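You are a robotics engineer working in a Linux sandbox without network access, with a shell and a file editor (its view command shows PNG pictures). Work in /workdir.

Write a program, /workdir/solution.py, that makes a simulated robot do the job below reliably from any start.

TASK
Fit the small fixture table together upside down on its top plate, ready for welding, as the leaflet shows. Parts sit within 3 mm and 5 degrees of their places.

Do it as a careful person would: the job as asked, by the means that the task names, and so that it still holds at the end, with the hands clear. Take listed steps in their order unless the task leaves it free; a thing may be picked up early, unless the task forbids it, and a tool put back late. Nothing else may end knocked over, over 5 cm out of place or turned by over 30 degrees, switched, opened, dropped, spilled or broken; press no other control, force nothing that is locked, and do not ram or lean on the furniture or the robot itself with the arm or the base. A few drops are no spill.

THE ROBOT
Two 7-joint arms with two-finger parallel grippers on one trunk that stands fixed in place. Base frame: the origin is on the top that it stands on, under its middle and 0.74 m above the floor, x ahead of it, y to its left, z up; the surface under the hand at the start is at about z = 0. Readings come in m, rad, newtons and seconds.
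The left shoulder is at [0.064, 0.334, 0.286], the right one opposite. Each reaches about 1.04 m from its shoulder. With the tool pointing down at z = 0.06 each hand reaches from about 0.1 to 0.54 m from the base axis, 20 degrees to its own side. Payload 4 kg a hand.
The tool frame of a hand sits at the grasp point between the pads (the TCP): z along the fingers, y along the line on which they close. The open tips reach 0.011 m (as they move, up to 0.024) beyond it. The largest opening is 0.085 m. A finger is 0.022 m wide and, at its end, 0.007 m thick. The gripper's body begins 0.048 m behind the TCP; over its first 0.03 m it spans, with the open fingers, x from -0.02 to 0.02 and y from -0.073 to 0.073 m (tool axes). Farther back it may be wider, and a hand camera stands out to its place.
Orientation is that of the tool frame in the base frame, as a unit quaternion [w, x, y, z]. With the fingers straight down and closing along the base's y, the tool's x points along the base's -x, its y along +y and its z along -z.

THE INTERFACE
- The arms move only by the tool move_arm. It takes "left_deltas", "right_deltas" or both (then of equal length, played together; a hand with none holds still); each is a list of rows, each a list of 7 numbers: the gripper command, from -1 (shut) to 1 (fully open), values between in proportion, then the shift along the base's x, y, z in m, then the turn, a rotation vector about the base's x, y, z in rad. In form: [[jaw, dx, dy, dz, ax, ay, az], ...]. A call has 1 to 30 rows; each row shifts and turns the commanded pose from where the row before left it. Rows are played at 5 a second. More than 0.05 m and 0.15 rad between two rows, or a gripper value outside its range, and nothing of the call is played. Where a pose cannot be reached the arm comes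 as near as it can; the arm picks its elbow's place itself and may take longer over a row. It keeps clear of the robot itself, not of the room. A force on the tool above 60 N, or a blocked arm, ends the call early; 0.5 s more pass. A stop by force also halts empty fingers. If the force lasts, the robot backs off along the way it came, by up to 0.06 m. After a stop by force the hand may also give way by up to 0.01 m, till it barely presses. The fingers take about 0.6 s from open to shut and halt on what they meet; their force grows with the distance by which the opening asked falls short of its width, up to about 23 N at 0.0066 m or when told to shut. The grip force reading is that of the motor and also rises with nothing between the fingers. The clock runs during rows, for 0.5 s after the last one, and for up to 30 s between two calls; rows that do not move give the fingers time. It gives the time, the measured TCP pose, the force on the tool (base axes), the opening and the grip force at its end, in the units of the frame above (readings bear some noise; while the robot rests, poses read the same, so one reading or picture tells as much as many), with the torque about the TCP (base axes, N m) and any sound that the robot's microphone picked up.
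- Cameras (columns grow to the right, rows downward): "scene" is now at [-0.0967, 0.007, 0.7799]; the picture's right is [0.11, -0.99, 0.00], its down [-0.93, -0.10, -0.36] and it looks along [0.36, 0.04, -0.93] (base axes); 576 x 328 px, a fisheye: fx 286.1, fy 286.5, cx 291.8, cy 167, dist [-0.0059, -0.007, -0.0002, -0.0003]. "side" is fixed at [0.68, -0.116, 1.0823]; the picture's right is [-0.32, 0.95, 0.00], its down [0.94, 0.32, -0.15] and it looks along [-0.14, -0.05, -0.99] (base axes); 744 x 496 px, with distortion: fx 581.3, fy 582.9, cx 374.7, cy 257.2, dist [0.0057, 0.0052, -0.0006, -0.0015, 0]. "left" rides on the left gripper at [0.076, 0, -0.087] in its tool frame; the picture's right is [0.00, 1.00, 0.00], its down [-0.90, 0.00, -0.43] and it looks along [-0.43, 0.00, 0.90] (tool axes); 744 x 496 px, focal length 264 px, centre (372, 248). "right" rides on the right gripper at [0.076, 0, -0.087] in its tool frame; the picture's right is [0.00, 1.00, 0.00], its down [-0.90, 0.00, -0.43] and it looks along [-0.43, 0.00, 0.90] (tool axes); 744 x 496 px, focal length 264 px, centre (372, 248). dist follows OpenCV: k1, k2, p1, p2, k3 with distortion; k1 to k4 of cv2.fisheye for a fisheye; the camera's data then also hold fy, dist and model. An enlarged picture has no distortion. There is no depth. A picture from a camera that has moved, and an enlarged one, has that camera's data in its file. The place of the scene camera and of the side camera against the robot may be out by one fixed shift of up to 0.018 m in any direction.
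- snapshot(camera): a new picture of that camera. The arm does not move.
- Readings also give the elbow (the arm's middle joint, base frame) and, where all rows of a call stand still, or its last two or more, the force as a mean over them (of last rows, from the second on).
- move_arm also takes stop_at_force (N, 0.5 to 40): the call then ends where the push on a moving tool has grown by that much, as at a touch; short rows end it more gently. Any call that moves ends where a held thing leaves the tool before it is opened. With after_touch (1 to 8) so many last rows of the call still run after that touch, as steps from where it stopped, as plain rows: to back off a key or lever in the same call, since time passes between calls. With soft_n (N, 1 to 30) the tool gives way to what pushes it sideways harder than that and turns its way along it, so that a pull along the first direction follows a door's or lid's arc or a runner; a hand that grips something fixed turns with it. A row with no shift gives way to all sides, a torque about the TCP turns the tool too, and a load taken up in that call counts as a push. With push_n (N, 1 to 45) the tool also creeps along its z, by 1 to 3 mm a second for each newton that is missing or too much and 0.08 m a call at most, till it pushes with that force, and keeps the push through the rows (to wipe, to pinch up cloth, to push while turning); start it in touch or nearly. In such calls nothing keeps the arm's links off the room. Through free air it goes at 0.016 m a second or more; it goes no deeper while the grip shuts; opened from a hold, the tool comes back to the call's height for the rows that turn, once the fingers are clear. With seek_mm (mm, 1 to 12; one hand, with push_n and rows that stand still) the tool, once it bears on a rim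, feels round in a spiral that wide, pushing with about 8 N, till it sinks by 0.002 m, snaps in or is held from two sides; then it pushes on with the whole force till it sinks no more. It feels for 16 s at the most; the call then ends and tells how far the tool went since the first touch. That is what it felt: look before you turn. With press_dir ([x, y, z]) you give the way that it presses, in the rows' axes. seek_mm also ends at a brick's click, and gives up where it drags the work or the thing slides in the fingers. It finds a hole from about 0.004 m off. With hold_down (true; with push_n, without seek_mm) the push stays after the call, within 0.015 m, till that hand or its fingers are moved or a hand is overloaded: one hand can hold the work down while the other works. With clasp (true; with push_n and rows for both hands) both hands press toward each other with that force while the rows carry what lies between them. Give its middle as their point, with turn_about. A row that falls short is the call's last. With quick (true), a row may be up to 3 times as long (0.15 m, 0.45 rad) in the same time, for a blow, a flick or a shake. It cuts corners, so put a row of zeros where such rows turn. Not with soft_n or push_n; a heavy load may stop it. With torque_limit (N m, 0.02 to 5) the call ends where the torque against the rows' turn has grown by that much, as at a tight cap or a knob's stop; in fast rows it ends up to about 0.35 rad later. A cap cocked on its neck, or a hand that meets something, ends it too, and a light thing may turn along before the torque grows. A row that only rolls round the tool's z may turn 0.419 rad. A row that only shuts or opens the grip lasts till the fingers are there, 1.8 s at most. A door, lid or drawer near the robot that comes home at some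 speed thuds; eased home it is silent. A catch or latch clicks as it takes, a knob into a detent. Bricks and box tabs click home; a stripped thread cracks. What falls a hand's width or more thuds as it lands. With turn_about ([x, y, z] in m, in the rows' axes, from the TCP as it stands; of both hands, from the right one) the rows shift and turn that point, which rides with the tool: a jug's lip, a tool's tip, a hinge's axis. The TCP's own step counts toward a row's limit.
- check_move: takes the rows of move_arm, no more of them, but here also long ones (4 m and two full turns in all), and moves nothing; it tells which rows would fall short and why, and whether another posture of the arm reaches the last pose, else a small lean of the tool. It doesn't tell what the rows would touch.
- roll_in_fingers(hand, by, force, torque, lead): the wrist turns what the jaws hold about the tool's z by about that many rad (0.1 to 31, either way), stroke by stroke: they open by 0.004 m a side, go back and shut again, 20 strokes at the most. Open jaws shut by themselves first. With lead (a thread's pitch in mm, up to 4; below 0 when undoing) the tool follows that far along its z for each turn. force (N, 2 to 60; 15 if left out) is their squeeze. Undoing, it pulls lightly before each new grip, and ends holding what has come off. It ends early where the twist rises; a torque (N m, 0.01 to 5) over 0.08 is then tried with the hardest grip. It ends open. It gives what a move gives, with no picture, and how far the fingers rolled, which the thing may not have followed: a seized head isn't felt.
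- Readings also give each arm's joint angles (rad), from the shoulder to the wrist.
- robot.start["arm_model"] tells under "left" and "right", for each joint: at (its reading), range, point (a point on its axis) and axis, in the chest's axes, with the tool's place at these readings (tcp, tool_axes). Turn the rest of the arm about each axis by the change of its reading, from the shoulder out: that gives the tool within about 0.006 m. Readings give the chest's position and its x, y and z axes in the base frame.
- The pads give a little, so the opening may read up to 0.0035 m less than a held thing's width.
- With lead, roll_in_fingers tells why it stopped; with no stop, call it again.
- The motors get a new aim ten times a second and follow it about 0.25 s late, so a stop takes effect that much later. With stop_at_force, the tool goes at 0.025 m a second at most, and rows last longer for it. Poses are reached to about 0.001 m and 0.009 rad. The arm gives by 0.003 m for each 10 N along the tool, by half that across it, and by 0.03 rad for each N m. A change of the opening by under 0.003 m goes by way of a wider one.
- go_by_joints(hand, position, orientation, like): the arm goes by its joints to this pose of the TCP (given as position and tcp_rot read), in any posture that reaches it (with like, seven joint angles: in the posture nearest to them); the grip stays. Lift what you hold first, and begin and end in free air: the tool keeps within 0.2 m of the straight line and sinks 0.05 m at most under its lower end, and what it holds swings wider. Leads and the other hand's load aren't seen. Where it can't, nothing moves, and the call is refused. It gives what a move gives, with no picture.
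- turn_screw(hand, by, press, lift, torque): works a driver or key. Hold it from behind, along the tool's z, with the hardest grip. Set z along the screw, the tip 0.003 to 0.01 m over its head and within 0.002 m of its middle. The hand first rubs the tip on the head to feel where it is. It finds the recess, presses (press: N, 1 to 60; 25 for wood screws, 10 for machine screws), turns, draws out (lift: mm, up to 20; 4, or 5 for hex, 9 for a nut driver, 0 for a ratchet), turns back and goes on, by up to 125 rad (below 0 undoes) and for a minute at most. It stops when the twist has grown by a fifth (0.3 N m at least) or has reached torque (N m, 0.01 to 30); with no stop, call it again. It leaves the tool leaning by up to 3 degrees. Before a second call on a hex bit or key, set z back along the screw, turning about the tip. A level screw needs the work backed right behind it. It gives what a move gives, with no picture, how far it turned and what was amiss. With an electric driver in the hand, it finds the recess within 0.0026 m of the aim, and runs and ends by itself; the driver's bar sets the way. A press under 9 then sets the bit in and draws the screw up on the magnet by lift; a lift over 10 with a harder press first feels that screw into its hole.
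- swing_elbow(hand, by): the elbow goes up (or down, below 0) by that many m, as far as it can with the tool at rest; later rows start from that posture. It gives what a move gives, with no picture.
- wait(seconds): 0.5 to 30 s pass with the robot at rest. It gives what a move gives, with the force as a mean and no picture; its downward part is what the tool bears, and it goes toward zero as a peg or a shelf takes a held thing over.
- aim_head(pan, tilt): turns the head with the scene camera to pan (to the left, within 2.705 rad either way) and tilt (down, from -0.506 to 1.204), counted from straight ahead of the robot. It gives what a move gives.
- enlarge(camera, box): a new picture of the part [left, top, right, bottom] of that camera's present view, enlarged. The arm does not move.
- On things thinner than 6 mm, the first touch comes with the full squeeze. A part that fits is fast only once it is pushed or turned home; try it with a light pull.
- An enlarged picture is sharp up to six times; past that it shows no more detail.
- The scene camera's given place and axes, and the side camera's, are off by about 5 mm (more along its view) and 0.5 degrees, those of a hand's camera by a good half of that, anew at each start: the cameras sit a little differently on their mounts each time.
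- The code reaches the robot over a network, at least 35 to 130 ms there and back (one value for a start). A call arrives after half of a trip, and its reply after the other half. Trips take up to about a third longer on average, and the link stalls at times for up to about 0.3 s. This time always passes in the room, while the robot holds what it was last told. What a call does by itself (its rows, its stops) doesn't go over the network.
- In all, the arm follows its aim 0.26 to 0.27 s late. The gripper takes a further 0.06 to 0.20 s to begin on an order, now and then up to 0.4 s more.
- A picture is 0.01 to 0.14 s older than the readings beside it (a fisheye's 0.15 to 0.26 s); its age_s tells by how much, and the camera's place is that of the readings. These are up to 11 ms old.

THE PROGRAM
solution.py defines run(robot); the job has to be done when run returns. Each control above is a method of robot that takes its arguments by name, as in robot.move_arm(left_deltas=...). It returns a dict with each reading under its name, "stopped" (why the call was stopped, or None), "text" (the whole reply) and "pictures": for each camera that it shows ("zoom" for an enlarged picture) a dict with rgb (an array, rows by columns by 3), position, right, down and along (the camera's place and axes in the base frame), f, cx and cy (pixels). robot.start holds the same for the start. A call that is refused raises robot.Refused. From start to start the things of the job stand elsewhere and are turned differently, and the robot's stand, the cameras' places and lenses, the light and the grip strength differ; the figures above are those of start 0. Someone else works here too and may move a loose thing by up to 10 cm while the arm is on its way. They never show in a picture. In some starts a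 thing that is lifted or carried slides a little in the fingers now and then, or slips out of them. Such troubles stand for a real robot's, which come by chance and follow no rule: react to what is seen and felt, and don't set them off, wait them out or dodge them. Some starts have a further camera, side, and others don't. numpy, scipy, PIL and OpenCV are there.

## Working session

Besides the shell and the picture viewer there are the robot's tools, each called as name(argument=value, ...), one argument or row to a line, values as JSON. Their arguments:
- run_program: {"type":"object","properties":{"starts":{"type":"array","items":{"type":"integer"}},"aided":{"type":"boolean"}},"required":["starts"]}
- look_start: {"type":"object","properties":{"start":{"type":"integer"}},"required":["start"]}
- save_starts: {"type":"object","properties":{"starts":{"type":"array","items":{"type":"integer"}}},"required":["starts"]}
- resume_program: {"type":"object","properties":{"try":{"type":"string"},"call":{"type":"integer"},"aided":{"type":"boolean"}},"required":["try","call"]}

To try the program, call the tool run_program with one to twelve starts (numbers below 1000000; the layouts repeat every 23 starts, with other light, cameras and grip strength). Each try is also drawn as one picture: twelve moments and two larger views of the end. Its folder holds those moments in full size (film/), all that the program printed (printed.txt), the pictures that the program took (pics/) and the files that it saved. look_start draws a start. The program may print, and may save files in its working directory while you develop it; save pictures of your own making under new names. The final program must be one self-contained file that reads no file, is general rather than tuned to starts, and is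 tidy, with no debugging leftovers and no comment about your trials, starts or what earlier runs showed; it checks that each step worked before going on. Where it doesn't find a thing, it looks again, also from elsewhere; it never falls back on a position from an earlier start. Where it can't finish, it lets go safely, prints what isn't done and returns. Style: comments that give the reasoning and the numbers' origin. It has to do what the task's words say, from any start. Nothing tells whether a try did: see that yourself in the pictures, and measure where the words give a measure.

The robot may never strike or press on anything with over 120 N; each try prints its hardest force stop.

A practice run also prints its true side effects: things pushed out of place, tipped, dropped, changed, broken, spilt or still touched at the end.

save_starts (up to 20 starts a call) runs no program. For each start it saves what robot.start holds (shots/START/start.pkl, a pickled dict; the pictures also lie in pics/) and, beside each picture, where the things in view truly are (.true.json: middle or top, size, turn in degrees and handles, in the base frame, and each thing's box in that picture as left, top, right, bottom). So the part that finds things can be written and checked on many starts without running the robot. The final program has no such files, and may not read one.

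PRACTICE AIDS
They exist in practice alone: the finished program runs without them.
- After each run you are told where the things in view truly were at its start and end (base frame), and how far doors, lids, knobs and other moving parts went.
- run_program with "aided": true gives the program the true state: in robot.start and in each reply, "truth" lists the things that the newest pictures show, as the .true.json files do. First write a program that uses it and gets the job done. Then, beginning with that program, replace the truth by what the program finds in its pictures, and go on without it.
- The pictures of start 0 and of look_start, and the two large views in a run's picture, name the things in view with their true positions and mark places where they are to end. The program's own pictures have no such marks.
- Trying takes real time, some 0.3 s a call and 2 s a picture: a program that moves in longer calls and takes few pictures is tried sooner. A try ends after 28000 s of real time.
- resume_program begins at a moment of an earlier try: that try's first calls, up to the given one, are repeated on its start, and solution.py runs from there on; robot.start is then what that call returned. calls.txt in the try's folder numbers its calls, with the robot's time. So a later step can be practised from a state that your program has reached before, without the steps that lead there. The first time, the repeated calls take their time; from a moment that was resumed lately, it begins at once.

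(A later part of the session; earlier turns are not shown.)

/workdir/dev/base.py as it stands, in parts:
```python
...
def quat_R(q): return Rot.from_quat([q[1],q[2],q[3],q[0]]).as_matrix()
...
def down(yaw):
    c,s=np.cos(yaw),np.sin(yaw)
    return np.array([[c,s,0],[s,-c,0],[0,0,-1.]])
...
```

```bash
cd /workdir; d=$(ls -d runs/* | tail -1); cut -c1-200 $d/printed.txt
```

```text
clear frame [0.503 0.317 0.   ] [0.503 0.335 0.   ]
red leg frame [0.503 0.317 0.058] lean -0.00 roll -0.00 [0. 0. 0.] t 30.4
   inhand grip [-0. -1. 60.] 178.0 0 [0.0, 0.115] 0.0299 [0.2, 0.3, 0.0] [-0.06, -0.37, 0.04]
   q [0.391, 0.578, 0.534, 1.815, -0.377, 0.85, 0.358]
   inhand lift [-0. -0. 60.] 178.0 0 [0.024, 0.139] 0.0299 [0.2, -0.2, -5.5] [0.02, -0.01, 0.0]
   inhand carried [-0.  0. 61.] 180.0 1 [0.152, 0.269] 0.0299 [-0.3, -0.3, -4.5] [-0.01, -0.02, 0.0]
   inhand hover [ 1. -0. 61.] 180.0 0 [0.008, 0.123] 0.0299 [-0.4, -0.1, -5.1] [0.02, 0.02, 0.02]
   try 0 0 from -0.5 1.5 to 0.0 0.8 z 0.4 [-1.5, -0.7, -1.4] [0.11, -0.3, 0.02] True
   placed [0.503, 0.334, 0.058] 180.0 0 [0.0, 0.115] want [0.503 0.335 0.   ]
long rib [0.683 0.175 0.024] lean -0.00 roll -0.00 [1.3 0.6 1. ] t 47.7
   inhand grip [-6.  1. 24.] -90.0 0 [0.004, 0.044] 0.0039 [-0.3, -0.8, -0.1] [-0.03, 0.0, 0.07]
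   q [0.316, 1.038, 0.159, 1.004, -0.155, 1.11, 1.407]
   inhand lift [-7. -0. 24.] -90.0 0 [0.029, 0.069] 0.0039 [-0.1, 0.2, -3.5] [0.01, 0.0, -0.02]
   inhand carried [-6.  0. 25.] 0.0 0 [0.156, 0.197] 0.0039 [0.9, 0.0, -2.9] [-0.02, -0.02, 0.0]
   inhand hover [-7. -1. 24.] 0.0 0 [0.013, 0.055] 0.0039 [-0.1, -0.1, -3.4] [0.01, 0.01, -0.01]
   try 0 0 from 0.5 1.1 to -1.1 -0.3 z 2.9 [-1.4, -0.7, -2.5] [0.02, -0.01, -0.05] True
   try 0 0.7 from 0.3 0.8 to -0.1 0.6 z 4.3 [-1.0, 0.8, -2.7] [0.01, 0.0, 0.07] True
   try 0 -0.7 from 0.3 0.3 to 0.9 -0.2 z 4.5 [0.3, -1.0, -2.7] [0.01, 0.02, 0.06] True
   try 0.8 0 from 0.6 -0.5 to 0.7 -0.1 z 4.5 [-0.5, 0.0, -3.2] [-0.01, -0.06, 0.01] True
   try -0.8 0 from -0.5 0.2 to 0.0 -1.0 z 4.2 [0.2, -0.5, -2.1] [-0.01, -0.02, 0.01] True
   try 0 1.4 from 0.1 2.0 to -0.3 2.3 z 4.6 [-0.1, -0.2, -3.0] [0.02, -0.01, 0.03] True
   try 0 -1.4 from -0.5 -1.1 to 0.0 -1.6 z 4.5 [-0.5, -0.3, -2.4] [-0.03, -0.12, -0.02] True
   placed [0.452, 0.103, 0.007] 0.0 90 [0.005, 0.009] want [0.45   0.0785 0.    ]
long rib [0.728 0.175 0.024] lean -0.00 roll -0.00 [1.3 0.3 1.2] t 83.3
   inhand grip [-8.  0. 24.] -90.0 1 [0.004, 0.044] 0.0039 [-2.0, -0.1, 2.1] [-0.01, 0.04, 0.0]
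   q [0.284, 1.175, 0.155, 0.693, -0.145, 1.285, 1.388]
   inhand lift [-8. -1. 24.] -90.0 1 [0.026, 0.069] 0.0039 [0.7, -0.2, -3.0] [0.0, -0.01, -0.01]
   inhand carried [-8. -0. 23.] 0.0 0 [0.156, 0.199] 0.0039 [0.3, 1.2, -2.8] [-0.02, -0.03, -0.01]
   inhand hover [-8. -1. 24.] 0.0 1 [0.013, 0.056] 0.0039 [0.4, 0.0, -2.5] [-0.01, 0.01, -0.03]
   try 0 0 from 0.9 -0.2 to -0.2 -0.2 z -0.5 [0.8, -0.1, -4.1] [0.05, -0.05, -0.02] True
   placed [0.45, 0.192, 0.021] 0.0 0 [0.001, 0.041] want [0.45   0.1915 0.    ]
long rib [0.772 0.175 0.024] lean 0.05 roll 0.02 [1.4 0.6 1. ] t 107.5
   inhand grip [-10.   0.  23.] -90.0 0 [0.004, 0.044] 0.0041 [-2.0, 0.1, 2.6] [0.1, 0.13, -0.02]
   q [0.218, 1.347, 0.084, 0.293, -0.122, 1.48, 1.381]
   inhand lift [-9.  1. 23.] -90.0 1 [0.027, 0.071] 0.0041 [0.0, 0.7, -3.5] [-0.03, 0.01, -0.01]
   inhand carried [-10.   0.  23.] 0.0 0 [0.156, 0.199] 0.0041 [0.1, -0.1, -2.7] [0.01, -0.03, -0.01]
   inhand hover [-9.  0. 23.] 0.0 0 [0.013, 0.055] 0.0041 [0.5, -0.2, -3.6] [0.0, -0.04, -0.01]
   try 0 0 from 1.3 0.8 to 1.1 0.7 z 3.0 [-0.7, 0.1, -3.1] [0.04, -0.04, -0.03] True
   try 0 0.7 from -0.3 1.1 to -0.2 0.5 z 3.3 [-0.2, -0.4, -2.7] [-0.01, -0.02, 0.02] True
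   try 0 -0.7 from -0.2 -0.4 to 1.1 0.1 z -0.9 [0.7, -0.3, -1.3] [-0.09, 0.16, -0.02] True
   placed [0.45, 0.043, 0.021] 0.0 0 [0.001, 0.041] want [0.45  0.043 0.   ]
long rib [0.817 0.175 0.024] lean -0.00 roll 0.18 [1.3 0.3 1.3] t 136.0
   inhand grip [-8. -0. 22.] -90.0 9 [0.004, 0.044] 0.0039 [-7.9, 0.6, 0.4] [-0.03, 0.3, -0.02]
   q [0.243, 1.323, 0.119, 0.37, -0.084, 1.292, 1.365]
   off  [-0.0044  0.0004 -0.0195] [0.241, 1.332, 0.117, 0.319, -0.082, 1.337, 1.363]
   inhand lift [-8.  0. 22.] -90.0 8 [0.011, 0.053] 0.0039 [-6.4, 1.3, -4.5] [-0.09, 0.27, 0.0]
   off travel [ 0.0096 -0.0001  0.0195] [0.618, 0.377, 0.478, 1.724, -0.15, 1.093, -0.099]
   inhand carried [-8. -0. 22.] 0.0 2 [0.176, 0.219] 0.0039 [-0.5, 0.4, -4.8] [-0.04, -0.05, 0.0]
   inhand hover [-8. -0. 22.] 0.0 1 [0.015, 0.057] 0.0039 [0.7, -0.5, -3.1] [-0.01, -0.02, 0.01]
   try 0 0 from 0.3 -0.7 to -0.6 0.1 z -2.3 [1.7, -0.1, -0.2] [-0.04, 0.25, -0.01] False
   placed [0.45, 0.227, 0.021] 0.0 0 [0.001, 0.041] want [0.45  0.227 0.   ]
short rib [0.217 0.135 0.024] lean -0.00 roll -0.00 [0.7 1.  1. ] t 161.2
   inhand grip [-8.  0. 24.] -90.0 0 [0.004, 0.044] 0.0038 [0.9, -1.1, 1.7] [0.32, 0.0, -0.05]
   q [0.918, 0.456, 0.014, 2.456, -0.03, 0.23, 0.695]
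   inhand lift [-9.  0. 24.] -90.0 0 [0.029, 0.07] 0.0038 [0.8, -0.2, -1.4] [0.02, 0.0, 0.01]
   inhand carried [-8. -0. 24.] -90.0 0 [0.155, 0.195] 0.0038 [0.8, 1.0, -2.8] [-0.03, 0.0, 0.0]
   inhand hover [-9. -0. 24.] -90.0 0 [0.045, 0.086] 0.0038 [0.3, 0.6, -0.9] [0.01, -0.02, 0.01]
   try 0 0 from -0.3 0.0 to -0.3 0.5 z 8.7 [0.4, -0.6, -2.1] [-0.05, 0.0, 0.01] True
   try 0 0.7 from -0.1 0.5 to -0.3 0.3 z 8.4 [-0.5, -0.1, -2.1] [-0.01, 0.0, -0.03] True
   try 0 -0.7 from -0.1 0.1 to 0.7 0.3 z 8.8 [-0.8, -0.2, -3.1] [0.01, 0.01, 0.0] True
   try 0.8 0 from 0.9 0.0 to 0.9 -0.2 z 8.7 [-0.9, 0.7, -1.0] [0.01, -0.03, 0.06] True
   try -0.8 0 from -0.6 -0.6 to -0.9 -0.6 z 8.7 [-0.3, 0.5, -1.8] [-0.06, -0.03, -0.01] True
   try 0 1.4 from -0.6 0.4 to -0.2 0.6 z 8.5 [0.5, -0.8, -1.1] [0.01, -0.01, 0.02] True
   try 0 -1.4 from 0.5 0.4 to 0.6 -0.2 z 8.6 [-0.4, -0.6, -1.5] [-0.06, 0.05, -0.06] True
   placed [0.349, 0.136, 0.028] -90.0 4 [0.001, 0.056] want [0.3485 0.135  0.    ]
short rib [0.172 0.135 0.024] lean -0.10 roll -0.00 [0.4 1.1 1.1] t 194.8
   inhand grip [-4. -0. 25.] -90.0 1 [0.004, 0.044] 0.004 [0.3, -1.0, -0.4] [-0.02, 0.03, 0.05]
   q [1.103, 0.463, -0.012, 2.45, 0.155, 0.323, 0.309]
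   inhand lift [-4.  0. 25.] -90.0 0 [0.028, 0.069] 0.004 [-0.7, -1.0, -2.2] [-0.01, -0.02, 0.0]
   inhand carried [-4.  0. 25.] -90.0 0 [0.154, 0.195] 0.004 [-0.2, 0.7, -2.4] [-0.02, -0.03, -0.03]
   inhand hover [-4. -0. 25.] -90.0 0 [0.044, 0.085] 0.004 [0.4, -0.6, -3.0] [0.02, 0.01, 0.01]
   try 0 0 from -0.3 0.8 to -0.4 -0.2 z 8.8 [-0.2, 0.8, -2.1] [0.0, 0.0, 0.02] True
   try 0 0.7 from -0.8 0.0 to -0.5 0.1 z 8.5 [0.3, 2.8, -2.2] [0.03, 0.01, 0.01] True
   try 0 -0.7 from -0.6 0.2 to -0.4 -0.1 z 8.8 [-0.5, 2.8, -2.5] [0.06, 0.02, -0.01] True
   try 0.8 0 from -0.5 -0.1 to -0.5 0.0 z 8.9 [0.1, 1.3, -2.5] [0.01, 0.02, 0.03] True
   try -0.8 0 from -0.6 -0.2 to -0.7 -0.1 z 8.5 [-0.1, -0.3, -2.4] [-0.01, -0.01, 0.01] True
   try 0 1.4 from -0.4 0.4 to -0.6 0.5 z 8.6 [1.8, 1.6, -1.5] [0.0, -0.1, -0.02] True
   try 0 -1.4 from -0.8 0.4 to -0.5 0.3 z 8.7 [-0.7, 2.4, -1.5] [0.05, 0.01, 0.0] True
   placed [0.551, 0.135, 0.028] -90.0 4 [0.001, 0.056] want [0.5515 0.135  0.    ]
short rib [0.127 0.135 0.024] lean -0.15 roll -0.00 [0.3 0.8 0.8] t 227.5
   inhand grip [-5.  0. 25.] -90.0 0 [0.004, 0.044] 0.0041 [0.0, -0.2, 0.7] [0.05, -0.01, 0.03]
   q [1.244, 0.473, -0.08, 2.456, 0.222, 0.361, 0.038]
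   inhand lift [-5. -0. 24.] -90.0 0 [0.029, 0.07] 0.0041 [-0.2, -0.2, -1.6] [0.02, 0.0, 0.01]
   inhand carried [-5.  0. 25.] -90.0 1 [0.157, 0.2] 0.0041 [-0.1, -0.5, -2.3] [-0.01, -0.03, 0.01]
   inhand hover [-6. -0. 25.] -90.0 0 [0.044, 0.085] 0.0041 [0.2, 0.0, -1.9] [-0.03, 0.01, 0.01]
   try 0 0 from 0.1 -1.0 to -0.6 0.2 z 8.0 [0.2, 0.7, -2.8] [-0.06, -0.01, 0.01] True
   try 0 0.7 from 0.4 -0.1 to 0.1 -0.0 z 8.0 [-0.4, -0.3, -1.5] [-0.04, 0.02, 0.02] True
   try 0 -0.7 from -0.4 -0.3 to -0.0 -0.4 z 8.2 [-1.4, -0.6, -1.0] [-0.03, -0.01, 0.05] True
   try 0.8 0 from 0.5 0.2 to 1.1 0.1 z 8.3 [-0.7, 0.7, -2.1] [0.02, 0.05, 0.12] True
   try -0.8 0 from 0.2 -0.2 to -0.3 -0.3 z 7.9 [0.2, -0.4, -3.0] [-0.04, 0.01, 0.01] True
   try 0 1.4 from -0.6 0.4 to -0.6 0.7 z 8.2 [3.1, -1.1, -1.4] [-0.05, -0.02, -0.05] True
   try 0 -1.4 from 0.2 -0.1 to 0.3 -0.2 z 8.0 [-0.3, -0.9, -2.1] [-0.06, 0.03, -0.03] True
   placed [0.313, 0.136, 0.028] -90.0 4 [0.001, 0.056] want [0.313 0.135 0.   ]
short rib [0.083 0.135 0.024] lean -0.20 roll -0.00 [0.1 1.1 1.1] t 260.3
   inhand grip [-4.  0. 26.] -90.0 1 [0.004, 0.044] 0.0038 [-0.6, 0.4, 0.8] [-0.02, 0.0, 0.05]
   q [1.339, 0.492, -0.182, 2.433, 0.237, 0.426, -0.161]
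   inhand lift [-3. -0. 26.] -90.0 1 [0.028, 0.07] 0.0038 [-0.6, -0.5, -2.7] [-0.05, 0.0, -0.02]
   inhand carried [-4. -0. 25.] -90.0 0 [0.155, 0.197] 0.0038 [0.5, -0.8, -2.6] [-0.01, 0.0, -0.01]
   inhand hover [-4.  1. 26.] -90.0 1 [0.042, 0.085] 0.0038 [0.0, -0.3, -2.7] [0.0, -0.02, -0.02]
   try 0 0 from 0.1 0.4 to 1.0 0.5 z 9.0 [-0.4, 0.0, -2.0] [-0.05, 0.04, 0.01] True
   try 0 0.7 from -0.2 0.5 to 0.1 0.3 z 9.0 [-1.1, -0.7, -2.4] [-0.07, 0.0, 0.0] True
   try 0 -0.7 from 0.0 0.6 to 0.0 0.2 z 8.8 [0.1, -0.1, -2.2] [-0.03, -0.01, 0.0] True
   try 0.8 0 from 0.3 -0.1 to 0.7 -0.2 z 8.8 [0.1, 0.8, -2.0] [-0.03, 0.0, -0.03] True
   try -0.8 0 from -0.5 0.2 to -0.9 -0.1 z 9.1 [-0.7, -1.3, -2.2] [-0.09, 0.01, -0.03] True
   try 0 1.4 from -1.1 0.8 to -0.1 0.7 z 8.6 [1.8, -0.3, -1.9] [-0.04, -0.06, 0.01] True
   try 0 -1.4 from -0.4 0.3 to 0.1 -0.2 z 8.8 [-0.5, -0.3, -2.4] [-0.01, 0.03, 0.02] True
   placed [0.587, 0.137, 0.028] -90.0 4 [0.001, 0.056] want [0.587 0.135 0.   ]
red leg frame [0.503 0.334 0.058] lean -0.00 roll -0.00 [0.  0.9 0.6] t 294.5
   inhand grip [-1. -0. 62.] 180.0 1 [0.0, 0.115] 0.0303 [-1.1, 0.5, 1.6] [0.01, 0.09, -0.02]
   q [0.22, 0.55, 0.33, 1.806, -0.23, 0.822, 0.225]
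   inhand lift [ 0. -0. 62.] 180.0 1 [0.022, 0.138] 0.0303 [0.6, -0.1, -4.0] [0.0, 0.04, 0.0]
   inhand carried [-1.  0. 62.] 90.0 0 [0.15, 0.266] 0.0303 [-0.2, 0.4, -5.1] [0.02, -0.02, 0.01]
   inhand hover [-0.  0. 61.] 90.0 1 [0.048, 0.163] 0.0303 [-0.1, 0.3, -4.3] [-0.02, -0.01, 0.01]
   try 0 0 from -0.7 0.1 to -0.1 -0.2 z 1.6 [0.3, -0.5, -5.2] [-0.04, 0.01, -0.01] True
   try 0 0.7 from 0.2 1.0 to 0.2 0.6 z 1.5 [-0.2, 0.5, -1.9] [-0.11, -0.01, -0.01] True
   try 0 -0.7 from -0.1 0.2 to -0.3 -1.0 z 1.4 [-0.6, 0.2, -2.7] [-0.09, 0.06, -0.07] True
   placed [0.332, 0.136, 0.063] 90.0 0 [0.005, 0.12] want [0.3308 0.135  0.    ]
red leg frame [0.226 0.281 0.058] lean -0.20 roll -0.00 [0.1 1.1 0.2] t 323.5
   inhand grip [11. -0. 58.] 174.0 0 [0.0, 0.115] 0.03 [0.1, -0.6, 0.1] [0.04, 0.04, 0.06]
   q [0.461, 0.201, 0.267, 2.454, -0.112, 0.693, 0.009]
   inhand lift [12. -0. 59.] 175.0 0 [0.026, 0.141] 0.03 [0.6, -0.3, -4.1] [-0.01, -0.04, 0.01]
   inhand carried [11. -0. 59.] 90.0 1 [0.151, 0.269] 0.03 [-0.7, 0.9, -3.7] [0.01, 0.03, -0.02]
   inhand hover [11. -0. 58.] 90.0 0 [0.048, 0.165] 0.03 [0.1, 0.2, -4.4] [0.01, 0.02, -0.02]
   try 0 0 from -0.4 0.6 to 0.7 0.7 z -0.7 [-0.1, 0.7, -3.5] [-0.14, 0.01, -0.02] True
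   placed [0.569, 0.135, 0.063] 90.0 0 [0.005, 0.12] want [0.5692 0.135  0.    ]
```

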